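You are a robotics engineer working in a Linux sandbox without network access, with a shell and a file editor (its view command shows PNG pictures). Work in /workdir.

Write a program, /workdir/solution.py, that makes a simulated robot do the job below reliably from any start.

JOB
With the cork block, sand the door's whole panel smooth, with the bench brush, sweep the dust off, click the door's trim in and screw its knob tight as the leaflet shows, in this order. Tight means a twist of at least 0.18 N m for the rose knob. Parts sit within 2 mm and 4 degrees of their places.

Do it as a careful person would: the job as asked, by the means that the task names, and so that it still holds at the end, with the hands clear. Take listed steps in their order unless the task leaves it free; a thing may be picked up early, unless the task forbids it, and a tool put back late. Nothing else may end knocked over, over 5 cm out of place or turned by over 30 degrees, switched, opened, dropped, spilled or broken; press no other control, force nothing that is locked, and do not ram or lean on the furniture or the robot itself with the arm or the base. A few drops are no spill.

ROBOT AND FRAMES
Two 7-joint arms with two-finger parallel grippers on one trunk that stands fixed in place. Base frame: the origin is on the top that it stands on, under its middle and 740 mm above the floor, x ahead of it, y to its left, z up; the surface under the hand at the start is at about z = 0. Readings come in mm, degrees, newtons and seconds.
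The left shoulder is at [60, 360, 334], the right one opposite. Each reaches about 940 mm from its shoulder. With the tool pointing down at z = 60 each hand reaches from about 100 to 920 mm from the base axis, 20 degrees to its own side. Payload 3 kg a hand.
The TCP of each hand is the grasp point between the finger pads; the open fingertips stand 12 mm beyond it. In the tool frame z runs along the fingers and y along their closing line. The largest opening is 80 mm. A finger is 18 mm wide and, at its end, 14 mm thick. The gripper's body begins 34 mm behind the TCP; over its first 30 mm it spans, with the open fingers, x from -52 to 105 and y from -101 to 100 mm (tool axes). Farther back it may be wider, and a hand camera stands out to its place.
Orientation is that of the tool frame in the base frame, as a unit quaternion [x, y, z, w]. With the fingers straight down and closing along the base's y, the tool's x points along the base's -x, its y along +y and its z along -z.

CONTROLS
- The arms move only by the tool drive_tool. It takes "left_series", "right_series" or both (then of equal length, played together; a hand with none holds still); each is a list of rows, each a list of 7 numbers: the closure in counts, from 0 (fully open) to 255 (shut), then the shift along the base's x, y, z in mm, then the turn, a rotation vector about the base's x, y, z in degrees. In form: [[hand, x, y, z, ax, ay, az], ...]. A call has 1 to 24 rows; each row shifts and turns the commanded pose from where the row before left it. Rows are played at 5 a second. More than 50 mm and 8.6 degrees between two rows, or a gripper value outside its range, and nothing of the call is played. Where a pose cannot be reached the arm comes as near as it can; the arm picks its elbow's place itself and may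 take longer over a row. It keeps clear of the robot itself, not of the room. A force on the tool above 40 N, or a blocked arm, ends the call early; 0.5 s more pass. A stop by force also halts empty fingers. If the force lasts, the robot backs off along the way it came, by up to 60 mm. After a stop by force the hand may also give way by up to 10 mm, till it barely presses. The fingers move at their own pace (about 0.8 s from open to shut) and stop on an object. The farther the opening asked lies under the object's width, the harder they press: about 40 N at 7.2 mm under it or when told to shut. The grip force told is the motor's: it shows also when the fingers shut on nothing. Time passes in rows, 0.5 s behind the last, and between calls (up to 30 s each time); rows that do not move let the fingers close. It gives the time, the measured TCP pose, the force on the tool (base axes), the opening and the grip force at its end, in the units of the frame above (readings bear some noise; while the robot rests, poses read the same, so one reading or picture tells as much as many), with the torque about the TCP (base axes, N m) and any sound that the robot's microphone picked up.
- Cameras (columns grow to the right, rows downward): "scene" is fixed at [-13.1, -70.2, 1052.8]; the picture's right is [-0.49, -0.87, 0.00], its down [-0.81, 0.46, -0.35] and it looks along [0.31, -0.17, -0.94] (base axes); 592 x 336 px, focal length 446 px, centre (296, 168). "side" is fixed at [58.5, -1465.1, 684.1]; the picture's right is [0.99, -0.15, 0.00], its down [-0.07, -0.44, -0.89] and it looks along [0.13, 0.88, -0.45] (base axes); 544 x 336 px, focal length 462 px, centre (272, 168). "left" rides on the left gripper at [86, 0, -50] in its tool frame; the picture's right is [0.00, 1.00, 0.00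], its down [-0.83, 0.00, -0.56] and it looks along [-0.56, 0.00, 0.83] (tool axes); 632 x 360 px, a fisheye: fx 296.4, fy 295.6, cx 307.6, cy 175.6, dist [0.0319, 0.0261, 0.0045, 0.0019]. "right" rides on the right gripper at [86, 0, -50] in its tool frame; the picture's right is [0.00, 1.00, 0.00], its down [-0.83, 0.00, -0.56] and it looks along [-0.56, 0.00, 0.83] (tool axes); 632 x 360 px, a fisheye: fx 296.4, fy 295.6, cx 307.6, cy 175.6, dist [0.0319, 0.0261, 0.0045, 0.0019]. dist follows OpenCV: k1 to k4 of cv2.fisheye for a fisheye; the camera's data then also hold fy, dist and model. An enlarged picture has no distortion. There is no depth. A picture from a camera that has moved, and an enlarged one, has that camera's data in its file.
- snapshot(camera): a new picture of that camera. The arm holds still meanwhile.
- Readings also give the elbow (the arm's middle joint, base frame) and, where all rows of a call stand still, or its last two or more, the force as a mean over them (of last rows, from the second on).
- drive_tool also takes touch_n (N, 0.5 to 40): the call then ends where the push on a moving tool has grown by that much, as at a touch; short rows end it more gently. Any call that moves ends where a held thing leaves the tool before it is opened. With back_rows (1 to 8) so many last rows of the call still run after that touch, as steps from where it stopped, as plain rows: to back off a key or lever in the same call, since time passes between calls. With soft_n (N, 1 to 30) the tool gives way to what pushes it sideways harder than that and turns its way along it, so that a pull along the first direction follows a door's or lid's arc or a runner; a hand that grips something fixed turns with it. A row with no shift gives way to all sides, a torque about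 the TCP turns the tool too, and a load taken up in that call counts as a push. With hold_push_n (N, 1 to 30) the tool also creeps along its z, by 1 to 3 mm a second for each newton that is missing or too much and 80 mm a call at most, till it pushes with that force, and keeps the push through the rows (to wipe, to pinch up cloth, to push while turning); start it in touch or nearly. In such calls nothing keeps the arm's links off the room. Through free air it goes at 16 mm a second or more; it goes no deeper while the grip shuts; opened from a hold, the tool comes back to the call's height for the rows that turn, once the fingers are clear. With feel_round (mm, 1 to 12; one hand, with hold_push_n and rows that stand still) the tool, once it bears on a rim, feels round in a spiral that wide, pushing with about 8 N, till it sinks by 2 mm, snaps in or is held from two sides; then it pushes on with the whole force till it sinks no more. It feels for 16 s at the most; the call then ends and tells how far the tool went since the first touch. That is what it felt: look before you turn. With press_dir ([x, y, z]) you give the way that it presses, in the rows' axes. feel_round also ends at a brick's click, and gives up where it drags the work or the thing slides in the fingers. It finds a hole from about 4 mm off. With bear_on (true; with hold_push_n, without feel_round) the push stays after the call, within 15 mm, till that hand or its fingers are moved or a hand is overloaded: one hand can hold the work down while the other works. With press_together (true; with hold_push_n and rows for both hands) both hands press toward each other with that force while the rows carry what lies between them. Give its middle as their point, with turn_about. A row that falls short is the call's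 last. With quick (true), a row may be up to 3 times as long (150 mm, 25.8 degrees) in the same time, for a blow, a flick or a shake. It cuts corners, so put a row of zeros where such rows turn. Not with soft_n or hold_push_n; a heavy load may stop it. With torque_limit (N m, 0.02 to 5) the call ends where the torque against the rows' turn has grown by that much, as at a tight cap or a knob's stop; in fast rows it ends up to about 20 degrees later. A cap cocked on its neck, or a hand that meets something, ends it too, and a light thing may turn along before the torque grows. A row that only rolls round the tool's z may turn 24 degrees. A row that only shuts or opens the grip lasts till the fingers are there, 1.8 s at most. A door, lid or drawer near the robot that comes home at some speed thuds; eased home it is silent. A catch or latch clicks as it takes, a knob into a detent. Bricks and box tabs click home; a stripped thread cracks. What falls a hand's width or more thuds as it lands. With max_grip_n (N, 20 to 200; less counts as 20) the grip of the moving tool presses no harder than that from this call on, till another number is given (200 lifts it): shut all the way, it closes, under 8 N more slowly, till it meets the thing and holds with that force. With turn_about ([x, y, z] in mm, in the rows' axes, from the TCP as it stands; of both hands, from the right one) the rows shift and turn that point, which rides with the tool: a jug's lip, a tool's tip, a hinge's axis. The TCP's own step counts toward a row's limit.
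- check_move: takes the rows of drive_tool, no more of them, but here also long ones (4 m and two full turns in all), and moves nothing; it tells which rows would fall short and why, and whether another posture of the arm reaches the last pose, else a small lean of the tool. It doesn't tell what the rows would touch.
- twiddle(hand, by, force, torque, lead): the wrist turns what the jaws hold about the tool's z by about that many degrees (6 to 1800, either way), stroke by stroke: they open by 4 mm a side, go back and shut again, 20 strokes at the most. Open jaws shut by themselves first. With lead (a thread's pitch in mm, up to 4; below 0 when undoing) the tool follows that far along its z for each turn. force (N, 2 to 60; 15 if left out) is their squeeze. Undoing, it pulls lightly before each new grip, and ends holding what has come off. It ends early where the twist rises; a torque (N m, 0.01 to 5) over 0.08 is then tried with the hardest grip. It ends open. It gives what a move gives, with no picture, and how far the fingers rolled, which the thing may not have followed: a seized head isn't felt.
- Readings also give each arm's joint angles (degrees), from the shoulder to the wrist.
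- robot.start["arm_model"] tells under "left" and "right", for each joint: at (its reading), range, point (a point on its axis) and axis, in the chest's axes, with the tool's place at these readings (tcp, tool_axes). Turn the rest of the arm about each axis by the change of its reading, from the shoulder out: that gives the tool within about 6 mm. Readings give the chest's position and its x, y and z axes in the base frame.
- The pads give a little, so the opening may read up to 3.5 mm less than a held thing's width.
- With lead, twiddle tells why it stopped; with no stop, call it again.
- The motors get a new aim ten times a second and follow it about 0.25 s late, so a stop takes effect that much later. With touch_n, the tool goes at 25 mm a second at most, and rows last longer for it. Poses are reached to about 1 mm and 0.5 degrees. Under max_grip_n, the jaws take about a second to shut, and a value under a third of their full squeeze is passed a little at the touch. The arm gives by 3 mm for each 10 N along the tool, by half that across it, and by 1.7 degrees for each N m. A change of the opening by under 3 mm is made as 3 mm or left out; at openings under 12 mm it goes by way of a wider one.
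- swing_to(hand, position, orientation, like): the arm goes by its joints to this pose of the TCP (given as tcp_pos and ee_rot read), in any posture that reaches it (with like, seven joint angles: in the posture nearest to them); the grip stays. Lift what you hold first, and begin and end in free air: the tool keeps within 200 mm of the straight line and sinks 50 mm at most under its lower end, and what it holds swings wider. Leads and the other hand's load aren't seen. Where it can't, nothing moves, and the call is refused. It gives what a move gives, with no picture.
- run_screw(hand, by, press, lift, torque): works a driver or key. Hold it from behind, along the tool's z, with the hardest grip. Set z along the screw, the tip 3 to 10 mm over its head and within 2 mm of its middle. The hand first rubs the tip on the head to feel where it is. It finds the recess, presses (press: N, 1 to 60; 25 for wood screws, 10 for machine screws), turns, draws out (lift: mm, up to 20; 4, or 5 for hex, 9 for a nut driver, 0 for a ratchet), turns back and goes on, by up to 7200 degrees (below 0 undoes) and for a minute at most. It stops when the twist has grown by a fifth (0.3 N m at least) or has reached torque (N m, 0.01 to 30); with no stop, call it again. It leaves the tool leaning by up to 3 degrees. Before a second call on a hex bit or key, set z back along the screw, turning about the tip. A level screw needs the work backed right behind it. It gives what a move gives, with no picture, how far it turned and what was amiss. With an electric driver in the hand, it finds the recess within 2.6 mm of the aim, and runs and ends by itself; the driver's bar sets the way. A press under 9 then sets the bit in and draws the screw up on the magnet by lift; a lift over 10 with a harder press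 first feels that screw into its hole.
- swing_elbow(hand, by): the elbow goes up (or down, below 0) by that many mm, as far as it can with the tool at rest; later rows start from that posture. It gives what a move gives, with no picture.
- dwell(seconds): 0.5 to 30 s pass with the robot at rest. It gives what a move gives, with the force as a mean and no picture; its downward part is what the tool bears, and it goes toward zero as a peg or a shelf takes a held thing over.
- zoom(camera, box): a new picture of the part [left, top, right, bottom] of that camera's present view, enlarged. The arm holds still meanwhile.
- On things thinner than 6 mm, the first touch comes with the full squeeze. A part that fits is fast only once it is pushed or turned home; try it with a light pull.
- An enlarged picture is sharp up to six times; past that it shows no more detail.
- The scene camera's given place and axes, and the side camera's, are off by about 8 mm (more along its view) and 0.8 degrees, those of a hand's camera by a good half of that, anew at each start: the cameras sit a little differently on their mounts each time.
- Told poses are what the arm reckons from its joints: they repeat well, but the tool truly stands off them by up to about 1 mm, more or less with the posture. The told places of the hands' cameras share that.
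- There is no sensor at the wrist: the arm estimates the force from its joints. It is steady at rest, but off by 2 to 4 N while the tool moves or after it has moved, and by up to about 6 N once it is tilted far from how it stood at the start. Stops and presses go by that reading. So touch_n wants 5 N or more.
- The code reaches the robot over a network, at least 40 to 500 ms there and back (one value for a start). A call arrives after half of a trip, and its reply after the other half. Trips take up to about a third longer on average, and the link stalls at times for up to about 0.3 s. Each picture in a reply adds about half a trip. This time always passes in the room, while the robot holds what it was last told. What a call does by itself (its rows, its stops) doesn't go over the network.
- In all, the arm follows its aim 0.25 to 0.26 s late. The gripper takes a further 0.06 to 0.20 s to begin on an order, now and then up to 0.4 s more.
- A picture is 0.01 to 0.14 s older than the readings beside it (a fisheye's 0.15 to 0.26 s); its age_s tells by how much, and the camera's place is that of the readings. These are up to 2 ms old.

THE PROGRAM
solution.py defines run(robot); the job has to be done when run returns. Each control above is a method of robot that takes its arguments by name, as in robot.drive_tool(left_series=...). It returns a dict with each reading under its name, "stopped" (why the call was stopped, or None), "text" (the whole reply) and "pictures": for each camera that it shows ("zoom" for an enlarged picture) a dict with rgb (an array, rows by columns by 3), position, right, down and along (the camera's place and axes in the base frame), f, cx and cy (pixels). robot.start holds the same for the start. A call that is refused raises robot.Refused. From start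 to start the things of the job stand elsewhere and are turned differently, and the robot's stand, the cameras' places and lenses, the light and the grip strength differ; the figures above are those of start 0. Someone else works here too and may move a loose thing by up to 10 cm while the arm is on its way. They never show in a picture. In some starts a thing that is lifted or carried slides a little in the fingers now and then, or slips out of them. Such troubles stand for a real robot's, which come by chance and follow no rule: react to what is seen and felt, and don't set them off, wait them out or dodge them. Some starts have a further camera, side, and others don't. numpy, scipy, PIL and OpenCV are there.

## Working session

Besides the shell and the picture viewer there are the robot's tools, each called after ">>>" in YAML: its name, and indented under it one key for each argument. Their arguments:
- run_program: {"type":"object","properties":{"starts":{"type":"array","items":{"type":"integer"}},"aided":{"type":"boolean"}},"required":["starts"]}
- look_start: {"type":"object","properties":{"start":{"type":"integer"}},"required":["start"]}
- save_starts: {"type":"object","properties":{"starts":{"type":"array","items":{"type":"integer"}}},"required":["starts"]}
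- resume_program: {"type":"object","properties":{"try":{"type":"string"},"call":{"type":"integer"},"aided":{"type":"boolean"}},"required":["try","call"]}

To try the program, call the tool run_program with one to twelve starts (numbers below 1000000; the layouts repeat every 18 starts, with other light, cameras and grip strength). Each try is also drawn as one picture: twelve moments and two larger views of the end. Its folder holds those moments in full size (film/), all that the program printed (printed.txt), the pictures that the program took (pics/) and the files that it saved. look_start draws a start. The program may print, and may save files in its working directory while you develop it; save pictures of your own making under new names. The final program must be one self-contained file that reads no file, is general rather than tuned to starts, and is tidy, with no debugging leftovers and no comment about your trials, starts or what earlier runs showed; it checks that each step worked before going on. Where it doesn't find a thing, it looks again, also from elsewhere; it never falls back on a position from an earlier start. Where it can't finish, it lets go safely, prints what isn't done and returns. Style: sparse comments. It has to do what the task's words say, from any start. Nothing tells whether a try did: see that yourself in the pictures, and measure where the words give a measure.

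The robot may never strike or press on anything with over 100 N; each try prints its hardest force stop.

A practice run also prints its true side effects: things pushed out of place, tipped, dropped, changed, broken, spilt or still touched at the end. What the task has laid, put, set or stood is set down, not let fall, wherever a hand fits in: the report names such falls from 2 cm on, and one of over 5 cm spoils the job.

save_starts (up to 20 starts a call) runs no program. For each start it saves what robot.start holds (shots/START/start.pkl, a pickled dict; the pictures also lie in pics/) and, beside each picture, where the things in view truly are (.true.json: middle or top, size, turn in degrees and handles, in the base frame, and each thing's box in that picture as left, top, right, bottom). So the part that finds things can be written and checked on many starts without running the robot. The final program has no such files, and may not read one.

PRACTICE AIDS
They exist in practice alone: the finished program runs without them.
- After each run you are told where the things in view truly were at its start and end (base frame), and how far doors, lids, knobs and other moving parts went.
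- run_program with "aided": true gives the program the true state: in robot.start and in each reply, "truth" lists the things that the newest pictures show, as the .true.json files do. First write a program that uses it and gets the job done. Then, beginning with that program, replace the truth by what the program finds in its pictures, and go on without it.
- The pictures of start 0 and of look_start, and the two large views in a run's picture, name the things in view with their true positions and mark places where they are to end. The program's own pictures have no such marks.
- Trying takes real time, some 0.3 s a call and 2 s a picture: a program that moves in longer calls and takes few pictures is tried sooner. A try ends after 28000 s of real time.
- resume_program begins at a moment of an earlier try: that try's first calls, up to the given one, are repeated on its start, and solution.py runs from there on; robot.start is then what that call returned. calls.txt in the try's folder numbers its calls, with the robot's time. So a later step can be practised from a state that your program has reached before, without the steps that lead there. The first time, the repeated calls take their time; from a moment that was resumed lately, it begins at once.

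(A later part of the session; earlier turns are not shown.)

View /workdir/dev/m1.png

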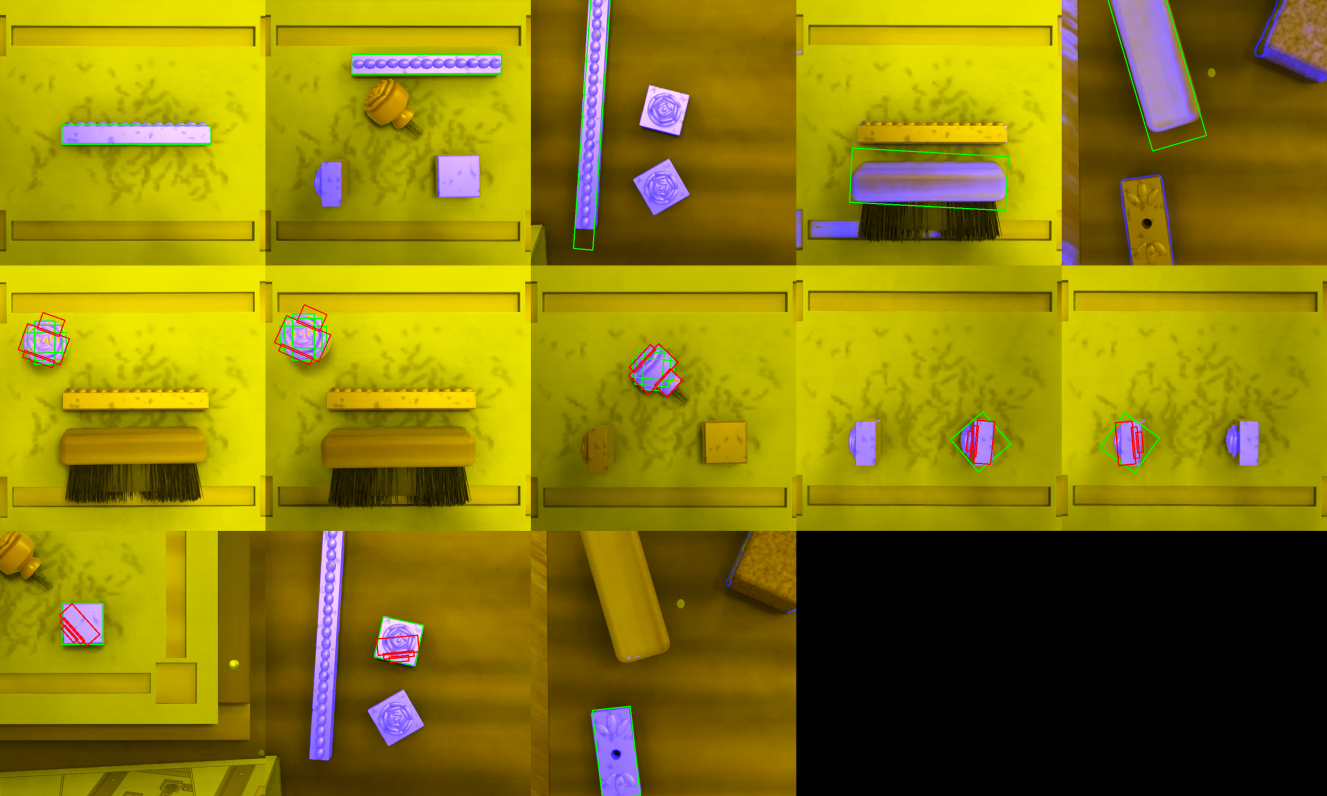

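```bash
cd /workdir; wc -l src/*.py; cat src/a_base.py src/b_view.py
```

```text
  103 src/a_base.py
  168 src/b_view.py
  149 src/c_arm.py
  151 src/d_things.py
  118 src/e_scene.py
  364 src/f_job.py
 1053 total
"""Sand and sweep the door's panel, click its trim in and screw its knob on.

Poses are 4x4 matrices in the base frame (mm, degrees). A hand's frame has its origin at the TCP,
z up out of the wrist, y along the closing line and x pointing away from the hand's camera.
"""
from collections import namedtuple
from contextlib import suppress
from functools import partial
from itertools import product

import cv2
import numpy as np
from numpy.linalg import inv, norm
from scipy.ndimage import gaussian_filter1d, map_coordinates
from scipy.optimize import least_squares
from scipy.spatial.transform import Rotation as Rot

# Length, width and height of each kind of thing; its frame lies in the middle of its underside.
SIZE = {'rose': (30, 30, 12), 'long strip': (184, 14, 12), 'short strip': (108, 14, 12), 'plate': (66, 28, 10),
        'cork block': (96, 54, 40), 'brush': (104, 36, 50), 'knob': (31, 31, 50), 'holder': (56, 56, 26)}
TRIM = ('rose', 'long strip', 'short strip', 'plate')
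TOOLS = ('cork block', 'brush')
RELIEF = {'rose': 8, 'long strip': 4, 'short strip': 4, 'plate': 1}
HEAD_RADIUS, HEAD_HEIGHT, STUD_LENGTH, TWIST = 15.5, 39, 18, 0.3
# The door's frame lies on the middle of its panel; the knob's end is towards -y.
DOOR, PANEL, HOLE = (-105, 105, -196, 144), (52.5, 90), (0, -163)
JIG = [(-120, 120, -224, 172, -30, -18), (-90, 90, -221, 169, -18, -6), (*DOOR, -18, 0)]
DOOR_HEIGHT, POCKET_DEPTH, PLAY = 30, 5, 1.25
POCKETS = ([('rose', x, y, 0) for y in (-112, 112) for x in (-74, 74)]
           + [('long strip', x, 0, -90) for x in (-74, 74)]
           + [('short strip', 0, y, 0) for y in (-112, 112)] + [('plate', *HOLE, 0)])
FLIP = np.diag([-1.0, 1.0, -1.0])
MOUNT = np.array([[0, 0.8275, 0.5614, -86], [1, 0, 0, 0], [0, 0.5614, -0.8275, 50], [0, 0, 0, 1]])
FINGERTIP = 12
HAND_BOXES = [(-20, 20, -103, 103, 34, 125), (20, 54, -18, 18, 46, 88), (-108, -20, -15, 15, 50, 100),
              (-50, 50, -90, 90, 115, 160), (-50, 50, -50, 50, 160, 290)]
FOLDED, STRETCHED = 232, 680
ELBOW_INWARD = np.array([108, 80, -85, 20, 90, 0, -55])
HIGH, CLOSE_UP = 360, 110

Thing = namedtuple('Thing', 'kind pose')


class Failed(Exception):
    """A step could not be done."""


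def pose(p=(0, 0, 0), yaw=0.0, pitch=0.0, roll=0.0):
    T = np.eye(4)
    T[:3, :3] = Rot.from_euler('ZYX', [yaw, pitch, roll], degrees=True).as_matrix()
    T[:3, 3] = p
    return T


def nudge(v):
    return pose(v[:3], *v[3:6])


def angles(T):
    return Rot.from_matrix(T[:3, :3]).as_euler('ZYX', degrees=True)


def carry(T, points):
    return np.asarray(points, float) @ T[:3, :3].T + T[:3, 3]


def raised(T, dz):
    return pose((0, 0, dz)) @ T


def wrap(angle, period=360):
    return (angle + period / 2) % period - period / 2


def coincide(A, B):
    return norm(A[:2, 3] - B[:2, 3]) < 5 and abs(angles(inv(A) @ B)[0]) < 10


def corners(x0, x1, y0, y1, z0, z1):
    return np.array(list(product((x0, x1), (y0, y1), (z0, z1))), float)


def seat(pocket):
    """Frame of a pocket's mouth in the door's frame."""
    return pose((pocket[1], pocket[2], 0), pocket[3])


def box_of(kind):
    length, width, height = SIZE[kind]
    return -length / 2, length / 2, -width / 2, width / 2, 0, height + RELIEF.get(kind, 0)


def block(size):
    return corners(-size[0] / 2, size[0] / 2, -size[1] / 2, size[1] / 2, 0, size[2])


def grid(*axes):
    return np.stack(np.meshgrid(*axes), -1).reshape(-1, len(axes)).astype(float)


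def finger_boxes(width):
    return [(-x, x, *sorted((side * (width / 2 + near), side * (width / 2 + far))), low, high) for side in (-1, 1)
            for x, near, far, low, high in ((9, 0, 14, -FINGERTIP, 8), (11, 2, 20, 8, 16), (11, 7, 26, 16, 35))]


class View:
    """A picture from a hand's camera, with the mounting error of that camera taken out."""

    def __init__(self, picture, hand, error, width, white):
        self.picture, self.rgb, self.hand = picture, picture['rgb'], hand.copy()
        axes = np.stack([picture[k] for k in ('right', 'down', 'along')], 1)
        self.hand[:3, :3] = Rot.from_matrix(axes @ MOUNT[:3, :3].T).as_matrix()
        self.frame = self.hand @ MOUNT @ nudge(error)
        self.eye = self.frame[:3, 3]
        self.blue = self.rgb[..., 2].astype(np.float32)
        self.logs = np.log(cv2.GaussianBlur(self.rgb.astype(np.float32), (0, 0), 1) + 4) - np.float32(white)
        red, self.light, blue = np.moveaxis(self.logs, -1, 0)
        # Bench and door have no yellowness; gold has much of it and the pink knob less than none.
        self.yellow, self.warm = 2 * self.light - red - blue, red - blue
        self.gold = np.clip(self.yellow, 0, 0.5) * 2 * (red > self.light)
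        self.hidden = np.zeros(self.blue.shape, bool)
        for box in finger_boxes(width) + [(-20, 20, -103, 103, 34, 50)]:
            self.hidden |= self.cover(carry(self.hand, corners(*box)), 6)

    def project(self, points):
        c = self.picture
        x, y, z = np.moveaxis(carry(inv(self.frame), points), -1, 0)
        if 'dist' in c:
            r = np.hypot(x, y) + 1e-9
            t = np.arctan2(r, z)
            scale = t * np.polyval([*c['dist'][::-1], 1], t * t) / r
        else:
            scale = 1 / np.maximum(z, 1e-3)
        return np.stack([c['cx'] + c['f'] * scale * x, c['cy'] + c.get('fy', c['f']) * scale * y], -1)

    def ground(self, uv, z):
        """Where the rays through pixels of an enlarged picture meet the height z."""
        c = self.picture
        rays = np.c_[(np.reshape(uv, (-1, 2)) - (c['cx'], c['cy'])) / c['f'], np.ones(np.size(uv) // 2)] @ self.frame[:3, :3].T
        return self.eye + rays * ((z - self.eye[2]) / rays[:, 2:])

    def cover(self, points, grow=0):
        """The pixels that the hull of these points covers."""
        hull = cv2.convexHull(np.clip(self.project(points), -1e4, 1e4).round().astype(np.int32))
        mask = cv2.fillConvexPoly(np.zeros(self.blue.shape, np.uint8), hull, 1)
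        return (cv2.polylines(mask, [hull], True, 1, 2 * grow) if grow else mask) > 0

    def inside(self, uv, margin=0):
        return ((uv > margin) & (uv < np.array(self.rgb.shape[1::-1]) - 1 - margin)).all(-1)

    def flat(self, image, frame, half, step):
        """The image laid onto the xy plane of a frame; rows run along y and columns along x."""
        x, y = np.meshgrid(*[np.arange(-round(h / step), round(h / step) + 1) * step for h in half])
        uv = self.project(carry(frame, np.stack([x, y, 0 * x], -1))).astype(np.float32)
        return cv2.remap(image, uv[..., 0], uv[..., 1], cv2.INTER_LINEAR)

    def edges(self, image, lines, reach):
        """Where the image rises most steeply across each model line, within reach mm of it."""
        points, tangents, outward = lines
        uv = self.project(points)
        along = self.project(points + tangents) - uv
        along /= norm(along, axis=1)[:, None]
        across = along[:, ::-1] * [-1, 1]
        across *= np.sign(((self.project(points + outward) - uv) * across).sum(1))[:, None]
        per_mm = self.picture['f'] / norm(points - self.eye, axis=1)
        span = np.maximum(reach * per_mm, 4)
        offsets = np.linspace(-1, 1, 61) * span[:, None]
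        at = (uv[:, None, None] + offsets[..., None, None] * across[:, None, None]
              + np.arange(-3, 4)[:, None] * along[:, None, None])
        profile = map_coordinates(image, [at[..., 1], at[..., 0]], order=1).mean(2)
        slope = gaussian_filter1d(profile, 2, axis=1, order=1)
        peak = np.clip((slope * np.hamming(121)[30:91]).argmax(1), 1, 59)
        before, top, after = (slope[np.arange(len(peak)), peak + k] for k in (-1, 0, 1))
        shift = np.clip(0.5 * (before - after) / np.minimum(before - 2 * top + after, -1e-9), -1, 1)
        found = uv + across * ((peak + shift - 30) * span / 30)[:, None]
        free = self.inside(uv, span[:, None] + 4) & (map_coordinates(self.hidden, (uv.T[::-1] + found.T[::-1]) / 2, order=0) == 0)
        good = free & (peak > 2) & (peak < 58) & (top > 0.25 * np.percentile(top * free, 90))
        return found, across / per_mm[:, None], good, free

    def misfit(self, points, seen):
        found, across, good, _ = seen
        return ((self.project(points) - found) * across).sum(1) * good


def place_lines(T, lines):
    return carry(T, lines[0]), lines[1] @ T[:3, :3].T, lines[2] @ T[:3, :3].T


def side_lines(x0, x1, y0, y1, sign, gap):
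    """Points along a rectangle with its tangents and normals."""
    rows = []
    for a, b in (((x0, y0), (x1, y0)), ((x1, y0), (x1, y1)), ((x1, y1), (x0, y1)), ((x0, y1), (x0, y0))):
        a, b = np.array([*a, 0.0]), np.array([*b, 0.0])
        length = norm(b - a)
        t = (b - a) / length
        rows += [(a + s * t, t, sign * np.cross(t, (0, 0, 1))) for s in np.linspace(2.5, length - 2.5, int(length / gap) + 3)]
    return tuple(np.array(rows).transpose(1, 0, 2))


def pocket_lines(pocket, gap):
    length, width = (np.array(SIZE[pocket[0]][:2]) + PLAY) / 2
    return place_lines(seat(pocket), side_lines(-length, length, -width, width, 1, gap))


def join(all_lines):
    return tuple(np.concatenate(column) for column in zip(*all_lines))


def match(view, image, template, frame, half, step, yaws, method=cv2.TM_CCOEFF_NORMED):
    """Best score and pose of a template on the xy plane of a frame."""
    flat = view.flat(image, frame, (half, half), step)
    middle = (len(flat) - 1) / 2
    best = (-np.inf, None)
    for yaw in yaws:
        turned = cv2.warpAffine(flat, cv2.getRotationMatrix2D((middle, middle), yaw, 1), flat.shape[::-1])
        _, score, _, at = cv2.minMaxLoc(cv2.matchTemplate(turned, template, method))
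        if score > best[0]:
            x, y = (np.array(at) + (np.array(template.shape[::-1]) - 1) / 2 - middle) * step
            best = (score, frame @ pose(yaw=yaw) @ pose((x, y, 0)))
    return best


def door_template(step):
    x, y = np.meshgrid(np.arange(-120, 121, step), np.arange(-210, 211, step))
    template = ((x > DOOR[0]) & (x < DOOR[1]) & (y > DOOR[2]) & (y < DOOR[3])).astype(np.float32)
    for pocket in POCKETS:
        local = carry(inv(seat(pocket)), np.stack([x, y, 0 * x], -1))
        template[(abs(local[..., :2]) < np.array(SIZE[pocket[0]][:2]) / 2).all(-1)] = 0.3
    return template


def fit_pose(view, stages, lines_at, start, sigma):
    """Move a model until its lines lie on the edges of each (image, reach); gives its pose and the edges that agree."""
    v = np.zeros(6)
    for image, reach in stages:
        lines = lines_at(carry(inv(start @ nudge(v)), view.eye))
        seen = view.edges(image, place_lines(start @ nudge(v), lines), reach)

        def residuals(v):
            off = view.misfit(carry(start @ nudge(v), lines[0]), seen) * 5 / reach
            return np.r_[np.sign(off) * np.sqrt(np.log1p(off ** 2)), 2 * v / sigma]
        v = least_squares(residuals, v, x_scale=np.minimum(sigma, 1), max_nfev=20).x
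    found, across, good, free = seen
    return start @ nudge(v), (found, across, good & (abs(residuals(v)[:-6]) < 1.15), free)


def agreement(seen):
    return seen[2].sum() / max(seen[3].sum(), 8)


def calibrate(views, door, firmness):
    """The door's pose and the camera's mounting error, from several views of the empty pockets."""
    lines = join([pocket_lines(pocket, 12) for pocket in POCKETS])
    sights = []
    for view in views:
        _, rough = match(view, view.blue, door_template(2), door, 250, 2, (-3, -1, 1, 3))
        _, seen = fit_pose(view, product([view.blue], (7, 5, 3, 2, 1.2)), lambda _: lines, rough, (30, 30, 30, 5, 3, 3))
        if agreement(seen) > 0.6:
            sights.append((view, seen))
    if len(sights) < 3:
        raise Failed('the door could not be measured')

    def residuals(v):
        points = carry(door @ nudge(v[6:12]), lines[0])
        out = [v[:6] * 0.01, v[6:12] * np.maximum(firmness, (0, 0, 3, 0, 3, 3)), v[12:] * np.tile([1, 1, 1, 8, 8, 8], len(sights))]
        for (view, seen), sag in zip(sights, v[12:].reshape(-1, 6)):
            view.frame = view.hand @ MOUNT @ nudge(v[:6]) @ nudge(sag)
            out.append(view.misfit(points, seen))
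        return np.concatenate(out)
    v = least_squares(residuals, np.zeros(12 + 6 * len(sights)), max_nfev=20).x
    return door @ nudge(v[6:12]), v[:6]
```

```bash
cd /workdir; cat src/c_arm.py src/d_things.py
```

```text
class Arm:
    def __init__(self, robot, side, sounds):
        self.robot, self.side, self.sounds = robot, side, sounds
        self.shoulder = np.add(robot.start['arm_model'][side]['point'][1], robot.start['chest position'])
        self.outward = np.sign(self.shoulder[1])
        self.rest = pose((self.shoulder[0] + 280, self.shoulder[1] + 260 * self.outward, HIGH), 30 * self.outward, 20)
        self.error, self.white = np.zeros(6), np.zeros(3)
        self.closure, self.load = 0, None
        self.read(robot.start)

    def read(self, reply):
        self.reply = reply
        self.pose = pose(reply[self.side + '_tcp_pos'])
        self.pose[:3, :3] = Rot.from_quat(reply[self.side + '_ee_rot']).as_matrix() @ FLIP
        self.width, self.joints = reply[self.side + '_grip_width'], reply[self.side + '_joint angles']
        self.sounds.append(str(reply.get('heard', '')))
        return reply

    def bearing(self, p):
        return np.degrees(np.arctan2(p[1] - self.shoulder[1], p[0] - self.shoulder[0]))

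    def stretch(self, T):
        """Distance from shoulder to wrist with the elbow up, and the hand's twist off the arm's plane."""
        x, y, z = (carry(T, (0, 0, 207)) - self.shoulder) @ T[:3, :3]
        return np.hypot(np.hypot(x, y) - 88, z), np.degrees(np.arctan2(y, x))

    def strain(self, T):
        distance, twist = self.stretch(T)
        return max(FOLDED - distance, 0) / 2 + max(distance - STRETCHED, 0) * 2 + max(abs(twist) - 100, 0) + abs(twist) / 40

    def unfolded(self, T):
        """The pose, pushed away from the shoulder as far as the elbow needs."""
        outward = pose(carry(pose(yaw=self.bearing(T[:3, 3])), (2, 0, 0)))
        while self.stretch(T)[0] < FOLDED:
            T = outward @ T
        return T

    def path(self, start, target, step=40, detour=False):
        """Poses on the straight way to a target; with detour, bowed round the space too near the shoulder."""
        ends = np.array([[*T[:3, 3], *angles(T)] for T in (start, target)])
        for end in ends:
            end[3] = self.bearing(end) + wrap(end[3] - self.bearing(end))
        change = ends[1] - ends[0]
        count = int(max(norm(change[:3]) / step, norm(change[3:]) / 7.5)) + 1
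        poses = [nudge(v) for v in np.linspace(*ends, count + 1)[1:-1]]
        return [self.unfolded(T) if detour else T for T in poses] + [target]

    def play(self, rows, **options):
        """Play rows; tells whether one of the options ended them, and fails on any other stop."""
        series = [[self.closure, *map(float, row)] for row in rows]
        for i in range(0, len(series), 24):
            stopped = self.read(self.robot.drive_tool(**{self.side + '_series': series[i:i + 24]}, **options))['stopped']
            if self.load and self.width < self.load.width - 5:
                kind, self.load = self.load.kind, None
                raise Failed(f'the {kind} slipped out of the fingers')
            if stopped and not options:
                raise Failed(stopped)
            if stopped:
                return True
        return False

    def follow(self, poses, **options):
        rows = []
        for a, b in zip([self.pose] + poses, poses):
            row = np.r_[b[:3, 3] - a[:3, 3], Rot.from_matrix(b[:3, :3] @ a[:3, :3].T).as_rotvec(degrees=True)]
            parts = int(max(norm(row[:3]) / 49, norm(row[3:]) / 8.5)) + 1
            rows += [row / parts] * parts
        return self.play(rows + [np.zeros(6)], **options)

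    def move(self, target, step=40, detour=False, **options):
        return self.follow(self.path(self.pose, target, step, detour), **options)

    def creep(self, poses):
        if self.follow(poses, touch_n=14):
            raise Failed('the hand met something')

    def swing(self, T, swivel):
        """High in free air: go to a pose with the elbow up (0) or swung inward (1)."""
        turn = -self.outward * self.bearing(T[:3, 3])
        like = np.array([turn, -10, 0, 140, 0, 70, turn + self.outward * angles(T)[0]]) + swivel * ELBOW_INWARD
        self.read(self.robot.swing_to(hand=self.side, position=T[:3, 3].tolist(), like=like.tolist(),
                                      orientation=Rot.from_matrix(T[:3, :3] @ FLIP).as_quat().tolist()))

    def face(self, p):
        """From rest, turn about the shoulder towards a point; on a straight way the elbow would roll over."""
        by = self.bearing(p) - self.bearing(self.rest[:3, 3])
        self.swing(pose(self.shoulder, by) @ pose(-self.shoulder) @ self.rest, 0)

    def straighten(self, T):
        if abs(self.joints[2]) > 30:
            with suppress(self.robot.Refused):
                self.swing(T, 0)

    def roll(self, by, **options):
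        count = int(abs(by) / 24) + 1
        return self.play([(0, 0, 0, 0, 0, by / count)] * count, **options)

    def settle(self, target, points, tolerance):
        """Hop down onto a pose until these points of the hand stand there; the joints stick in small side steps."""
        for hop in range(8):
            self.creep([raised(target, 7), raised(target, 7), raised(target, 3), target])
            miss = norm((carry(self.pose, points) - carry(target, points))[:, :2], axis=1).max()
            if miss < tolerance + 0.04 * hop:
                return
        if miss > 2:
            raise Failed('the arm does not reach its place')

    def press(self, force, count, **options):
        return self.play(np.zeros((count, 6)), hold_push_n=force, press_dir=[0, 0, -1], **options)

    def sink(self, target, depth, enough, radii):
        """Lower the held thing into an opening, feeling round for it if need be; tells whether it went in."""
        self.move(raised(target, -depth), 0.7, touch_n=9)
        for radius in radii:
            if target[2, 3] - self.pose[2, 3] < enough:
                self.press(9, 3, feel_round=radius)
        return target[2, 3] - self.pose[2, 3] >= enough

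    def tighten(self, torque):
        reply = self.read(self.robot.twiddle(hand=self.side, by=60, force=15, torque=torque, lead=1))
        return 'torque asked for' in (reply['stopped'] or '')

    def open_to(self, width, **options):
        self.load = None
        self.closure = int(np.clip(255 * (1 - width / 80), 0, 255))
        self.play([np.zeros(6)], **options)

    def aim(self, point, distance, yaw, pitch):
        """The hand's pose from which its camera looks at a point."""
        T = pose(yaw=yaw, pitch=pitch)
        T[:3, 3] = point - carry(T @ MOUNT, (0, 0, distance))
        return self.unfolded(T)

    def snapshot(self):
        return View(self.robot.snapshot(camera=self.side)['pictures'][self.side], self.pose, self.error, self.width, self.white)

    def zoom(self, points):
        """An enlarged picture that takes in these points."""
        lens = self.robot.start['pictures'][self.side]
        view = View(lens, self.pose, self.error, self.width, self.white)
        view.frame = self.pose @ MOUNT @ nudge(self.error)
        uv = view.project(points)
        size = np.array(lens['rgb'].shape[1::-1])
        half = np.clip(np.ptp(uv, axis=0).max() / 2, 50, size.min() / 2)
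        middle = np.clip((uv.min(0) + uv.max(0)) / 2, half, size - half)
        reply = self.robot.zoom(camera=self.side, box=[int(v) for v in (*(middle - half), *(middle + half))])
        return View(reply['pictures']['zoom'], self.pose, self.error, self.width, self.white)


def box_lines(size, eye):
    """The outline of a box as seen from a point in its own frame."""
    limits = np.array([block(size).min(0), block(size).max(0)])
    facing = np.array([eye < limits[0], eye > limits[1]])
    rows = []
    for k, a, b in product(range(3), (0, 1), (0, 1)):
        i, j = (k + 1) % 3, (k + 2) % 3
        if facing[a, i] != facing[b, j]:
            for s in np.linspace(limits[0, k] + 1.5, limits[1, k] - 1.5, min(int(size[k] / 1.5), 40)):
                point, outward = np.zeros(3), np.zeros(3)
                point[[k, i, j]] = s, limits[a, i], limits[b, j]
                outward[[i, j]] = 2 * a - 1, 2 * b - 1
                rows.append((point, np.eye(3)[k], outward))
    return tuple(np.array(rows).transpose(1, 0, 2))


def blobs(mask, least):
    """Masks of the connected patches of at least so many pixels."""
    clean = cv2.morphologyEx(mask.astype(np.uint8), cv2.MORPH_OPEN, np.ones((3, 3)))
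    count, labels, stats, _ = cv2.connectedComponentsWithStats(cv2.morphologyEx(clean, cv2.MORPH_CLOSE, np.ones((3, 3))))
    return [labels == i for i in range(1, count) if stats[i, cv2.CC_STAT_AREA] >= least]


def pixels(mask):
    return np.argwhere(mask)[:, ::-1].astype(float)


def pixel_size(view, z):
    return (view.eye[2] - z) / view.picture['f']


def footprint(view, mask, z):
    """Pose, length and width of the smallest rectangle round a patch."""
    middle, sides, yaw = cv2.minAreaRect(view.ground(pixels(mask), z)[:, :2].astype(np.float32))
    return pose((*middle, z), wrap(yaw + 90 * (sides[1] > sides[0]), 180)), max(sides), min(sides)


def fit_trim(view, mask, floor):
    """The trim that best explains a gold patch lying at this height, if any does."""
    rough, length, width = footprint(view, mask, floor + 6)
    image = -view.gold * cv2.dilate(mask.astype(np.uint8), np.ones((7, 7)))
    best = (0.8, None)
    for kind in TRIM:
        size = SIZE[kind]
        if -5 < length - size[0] < 28 and -5 < width - size[1] < 28:
            T, _ = fit_pose(view, product([image], (8, 6, 2 + 4 * pixel_size(view, floor))), partial(box_lines, size),
                            raised(rough, -6), (20, 20, 1e-3, 40, 1e-3, 1e-3))
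            covered = view.cover(carry(T, block(size))) & ~view.hidden
            overlap = (covered & mask).sum() / (covered | mask).sum()
            if overlap > best[0]:
                best = (overlap, Thing(kind, pose(T[:3, 3], wrap(angles(T)[0], 90 if kind == 'rose' else 180))))
    return best[1]


def likeness(view, kind, floor):
    """How much each pixel looks like a kind of thing: by its colour, or by the cork's grain."""
    scale = 1 / pixel_size(view, floor)
    yellow = cv2.GaussianBlur(view.yellow, (0, 0), 1.5 * scale)
    if kind == 'cork block':
        grey = np.log(view.rgb.astype(np.float32).mean(2) + 4)
        grain = abs(cv2.GaussianBlur(grey, (0, 0), 0.7 * scale) - cv2.GaussianBlur(grey, (0, 0), 1.8 * scale))
        grain = cv2.medianBlur(np.clip(grain * 5000, 0, 255).astype(np.uint8), 2 * int(5 * scale) + 1)
        like = np.clip((grain - np.median(grain)) / 30, 0, 1) * np.exp(-((yellow - 0.05) / 0.1) ** 4) * (view.warm > 0.35)
    elif kind == 'brush':
        like = np.exp(-((yellow - 0.13) / 0.055) ** 2) * (view.warm > 0.35)
    elif kind == 'knob':
        like = (view.yellow < -0.17) & (view.warm > 0.1)
    else:
        like = view.gold > 0.38
    return (like * ~view.hidden).astype(np.float32)


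def locate(view, image, shape, centre, half):
    """Score and pose of the shape, made of rectangles, that best covers a likeness at the height of a centre."""
    T, extent = pose(centre), abs(np.reshape(shape, (-1, 2, 2))).max((0, 2)) + 12
    for reach, step, yaws in ((half, 3, range(0, 360, 6)), (extent.max() + 20, 1, range(-5, 6))):
        x, y = np.meshgrid(*[np.arange(-(e // step), e // step + 1) * step for e in extent])
        top = np.float32(np.any([(x0 < x) & (x < x1) & (y0 < y) & (y < y1) for x0, x1, y0, y1 in shape], 0))
        score, T = match(view, image, np.where(top, 1 / top.sum(), -1 / (1 - top).sum()), T, reach, step, yaws, cv2.TM_CCORR)
    return score, T


def find_tool(view, kind, floor, centre, half):
    top = floor + SIZE[kind][2] - 3
    score, T = locate(view, likeness(view, kind, floor), [box_of(kind)[:4]], (*centre[:2], top), half)
    return Thing(kind, pose((*T[:2, 3], floor), wrap(angles(T)[0], 180))) if score > 0.45 else None


def find_knob(view, foot):
    """The knob standing upright, by the middle of its pink head."""
    for mask in blobs(likeness(view, 'knob', foot), 300 / pixel_size(view, foot) ** 2):
        middle = view.ground(pixels(mask).mean(0), foot + HEAD_HEIGHT)[0]
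        if 26 < footprint(view, mask, foot + HEAD_HEIGHT)[2] < 44:
            return Thing('knob', pose((*middle[:2], foot)))
    return None


def ripple(view, T, length):
    """How much the brightness varies along x, in each of the bands 2 mm apart that run along a frame."""
    flat = cv2.GaussianBlur(view.flat(view.light, T, (length / 2 - 4, 12), 0.5), (0, 0), 1.5)
    return np.median(abs(np.diff(flat)), 1)[::4]


def find_leaflets(view, door):
    """Points on the leaflets, which lean back from where their paper meets the bench."""
    frame, step = pose((*view.eye[:2], door[2, 3] - DOOR_HEIGHT)), 4
    paper = (view.warm < 0.2) & (abs(view.yellow) < 0.12) & ~view.cover(carry(door, corners(*DOOR, 0, 0)), 5)
    bench = (view.warm > 0.25) & (cv2.GaussianBlur(view.yellow, (0, 0), 2) < np.median(view.yellow) + 0.04) & ~view.hidden
    paper, bench = (view.flat(mask.astype(np.float32), frame, (400, 400), step) for mask in (paper, bench))
    middle = len(paper) // 2
    feet = []
    for row in range(len(paper)):
        for column in middle + np.flatnonzero(paper[row, middle:] > 0.5):
            if paper[row, column:column + 15].sum() > 7:
                if bench[row, column - 5:column].sum() > 2:
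                    feet.append((column - middle, row - middle, 0))
                break
    feet = np.reshape(feet, (-1, 3))
    straight = (abs(feet[:, None] - feet[None]) <= (1, 3, 0)).all(2).sum(1) >= 4
    return (carry(frame, feet[straight] * step)[:, None] + np.outer(np.arange(0, 266, 12), (0.51, 0, 1))).reshape(-1, 3)


def find_clutter(view, floor):
    """Points on whatever else differs from the bench; a long patch counts as a post at its near end."""
    bench = np.maximum(cv2.medianBlur(np.clip(view.warm * 100, 0, 255).astype(np.uint8), 101) / 100, np.median(view.warm))
    gold = view.gold > 0.38
    points = [view.ground(pixels(mask)[::7], floor + 14) for mask in blobs(gold & ~view.hidden, 100)]
    for mask in blobs((view.warm > bench + 0.3) & ~gold & ~view.hidden, 300):
        shadow = view.ground(pixels(mask), floor) - view.eye
        outward = pose(yaw=np.degrees(np.arctan2(*shadow.mean(0)[1::-1])))
        (near, left, _), (far, right, _) = np.percentile(shadow @ outward[:3, :3], (0, 100), axis=0)
        radius = min(right - left, far - near, 30) / 2
        height = (view.eye[2] - floor) * max(1 - (near + radius) / max(far - radius, 1), 0) + 10
        post = grid(near + np.linspace(0, 2 * radius, 5), (left + right) / 2 * near / far + np.linspace(-radius, radius, 5),
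                    np.arange(0, height, 10))
        points.append(carry(outward, post) + (*view.eye[:2], floor))
    return np.concatenate(points + [np.zeros((0, 3))])


def judge_panel(view, door):
    """The share of the panel's marks that are still brown ridges, and the green haze of dust between them."""
    logs = view.flat(cv2.GaussianBlur(view.logs, (0, 0), 1 / pixel_size(view, door[2, 3])), door, PANEL, 1)
    disc = cv2.getStructuringElement(cv2.MORPH_ELLIPSE, (25, 25))
    red, green, _ = np.moveaxis(cv2.morphologyEx(logs, cv2.MORPH_BLACKHAT, disc), -1, 0)
    ridges = np.mean((red < 1.1 * green)[green > 0.08])
    yellow = cv2.GaussianBlur(view.flat(view.yellow, door, (PANEL[0], 101), 1), (0, 0), 1.5)
    floor = np.median(cv2.erode(yellow, disc), axis=1)
    clean = np.mean([np.percentile(rows, 10) for rows in (yellow[:5], yellow[-5:])])
    return ridges, np.median(floor[20:-20]) - clean
```

```bash
cd /workdir; cat src/e_scene.py
```

```text
def surface(T, box, gap=5):
    """Points on the top and the sides of a box."""
    points = grid(*[np.linspace(low, high, int((high - low) / gap) + 2) for low, high in np.reshape(box, (3, 2))])
    return carry(T, points[(points == box[1::2]).any(1) | (points == box[::2])[:, :2].any(1)])


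def clearance(T, boxes, points):
    """Distance from the nearest point to the boxes of a frame; below zero where a point lies inside one."""
    limits = np.reshape(boxes, (-1, 3, 2))
    local = carry(inv(T), points)
    local = local[((local > limits.min((0, 2)) - 12) & (local < limits.max((0, 2)) + 12)).all(1)].T[:, None]
    out = np.maximum(limits[..., 0].T[..., None] - local, local - limits[..., 1].T[..., None])
    return (norm(np.maximum(out, 0), axis=0) + np.minimum(out.max(0), 0)).min(initial=12)


def crowding(T, width, points):
    return max(10 - clearance(T, HAND_BOXES + finger_boxes(width), points), 0) ** 2 / 4


class Scene:
    """The door, what has been fitted to it, and what the last survey showed round it."""

    def __init__(self, door, shoulders):
        self.door, self.floor = door, door[2, 3] - DOOR_HEIGHT
        turn, z = grid(np.radians(np.arange(-120, 121, 7)), np.arange(0, 450, 15)).T
        column = np.c_[np.where(z < 250, 103, 125)[:, None] * np.c_[np.cos(turn), np.sin(turn)], z]
        self.columns = [column + shoulder * (1, 1, 0) for shoulder in shoulders]
        self.fitted, self.things, self.leaflets = [], [], {}
        self.clutter = np.zeros((0, 3))

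    def over_door(self, p):
        x, y, _ = carry(inv(self.door), p)
        return DOOR[0] < x < DOOR[1] and DOOR[2] < y < DOOR[3]

    def hide(self, view, things, grow):
        for thing in things:
            view.hidden |= view.cover(carry(thing.pose, corners(*box_of(thing.kind))), grow)

    def find(self, view, kinds, centre, half):
        """The loose things of these kinds that a view shows."""
        self.hide(view, self.fitted, 3)
        things = find_knob(view, self.floor) if 'knob' in kinds else []
        for kind in set(kinds) & set(TOOLS):
            score, thing = find_tool(view, kind, self.floor, centre, half)
            things += [thing] * (score > 0.45)
        if set(kinds) & set(TRIM):
            for mask in blobs((view.gold > 0.38) & ~view.hidden, 500 / pixel_size(view, self.floor) ** 2):
                on_door = self.over_door(view.ground(pixels(mask).mean(0), self.door[2, 3] + 6)[0])
                things.append(fit_trim(view, mask, self.floor + DOOR_HEIGHT * on_door))
        return [thing for thing in things if thing and thing.kind in kinds]

    def update(self, view, spot):
        self.leaflets[spot] = find_leaflets(view, self.door)
        self.things = self.find(view, SIZE, view.eye, 400)
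        self.things += [Thing('holder', pose((*thing.pose[:2, 3], self.floor))) for thing in self.things if thing.kind == 'knob']
        self.hide(view, self.things, 5)
        view.hidden |= view.cover(carry(self.door, np.concatenate([corners(*box) for box in JIG])), 5)
        self.clutter = find_clutter(view, self.floor)

    def obstacles(self, but=None):
        points = [surface(self.door, box, 8) for box in JIG] + [self.clutter, *self.leaflets.values(), *self.columns]
        points += [surface(thing.pose, box_of(thing.kind)) for thing in self.things + self.fitted if thing is not but]
        return np.concatenate(points)

    def free_places(self, kind, near):
        """Clear spots of the bench beside the door, round a point."""
        points, reach = self.obstacles(), SIZE[kind][0] / 2 + 35
        side = np.sign(near[1] - self.door[1, 3])
        spots = grid(self.door[0, 3] + np.arange(-100, 101, 25), self.door[1, 3] + side * np.arange(230, 381, 25), [self.floor])
        return [pose(p) for p in spots if clearance(pose(p), [(-reach, reach, -50, 50, 0, 60)], points) > 0][::2]


# For each kind: how high over its underside the fingertips end, how the hand may be turned and shifted on it.
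GRIPS = {'rose': (4, (0, 90, 180, 270), (0,)),
         'long strip': (4, (0, 180), (-15, -30, 0)),
         'short strip': (4, (0, 180), (0, -15, 15, -30, 30)),
         'plate': (3.5, (0, 90, 180, 270), (0,)),
         'cork block': (14, (0, 180), (0,)),
         'brush': (27, (0, 180), (0,)),
         'knob': (29, range(0, 360, 30), (0,))}

Grip = namedtuple('Grip', 'kind hand width opening')
Plan = namedtuple('Plan', 'cost arm thing grip place')
PITCHES, AWKWARD, WORST = (20, 10, 28, 0), 30, 90


def grips(kind, pitches):
    """Ways to hold a thing, each with its cost; a grip gives the hand's pose in the thing's frame."""
    tips, yaws, shifts = GRIPS[kind]
    for yaw, shift, pitch, gap in product(yaws, shifts, pitches, (9, 5)):
        hand = pose(yaw=yaw) @ pose((shift, 0, 0), 0, pitch)
        hand[2, 3] = tips - carry(hand, corners(-9, 9, 0, 0, -FINGERTIP, 0))[:, 2].min()
        width = SIZE[kind][yaw % 180 == 0]
        cost = abs(pitch - 17) / 10 + abs(shift - shifts[0]) / 10 + (gap < 9) + (width > 60)
        yield cost, Grip(kind, hand, width, min(width + 2 * gap, 80))


def best_plan(scene, arms, kind, places, pitches):
    """The easiest way to take a thing of this kind to one of some places; the first place is preferred."""
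    best = Plan(WORST, None, None, None, None)
    things = [thing for thing in scene.things if thing.kind == kind]
    for thing in [thing for thing in things if scene.over_door(thing.pose[:3, 3])] or things:
        obstacles = scene.obstacles(but=thing)
        for (arm, change), (cost, grip) in product(arms.items(), list(grips(kind, pitches))):
            pick = thing.pose @ grip.hand
            cost += change + max(arm.strain(raised(pick, dz)) for dz in (0, CLOSE_UP))
            if cost < best.cost:
                cost += max(crowding(raised(pick, dz), width, obstacles) for dz, width in ((0, grip.opening), (50, 80), (CLOSE_UP, 80)))
            for k, place in enumerate(places if cost < best.cost else []):
                put = place @ grip.hand
                total = cost + 8 * (k > 0) + max(arm.strain(raised(put, dz)) for dz in (0, 40))
                if total < best.cost:
                    total += crowding(raised(put, 8), grip.width + 8, obstacles)
                if total < best.cost:
                    best = Plan(total, arm, thing, grip, place)
    return best
```

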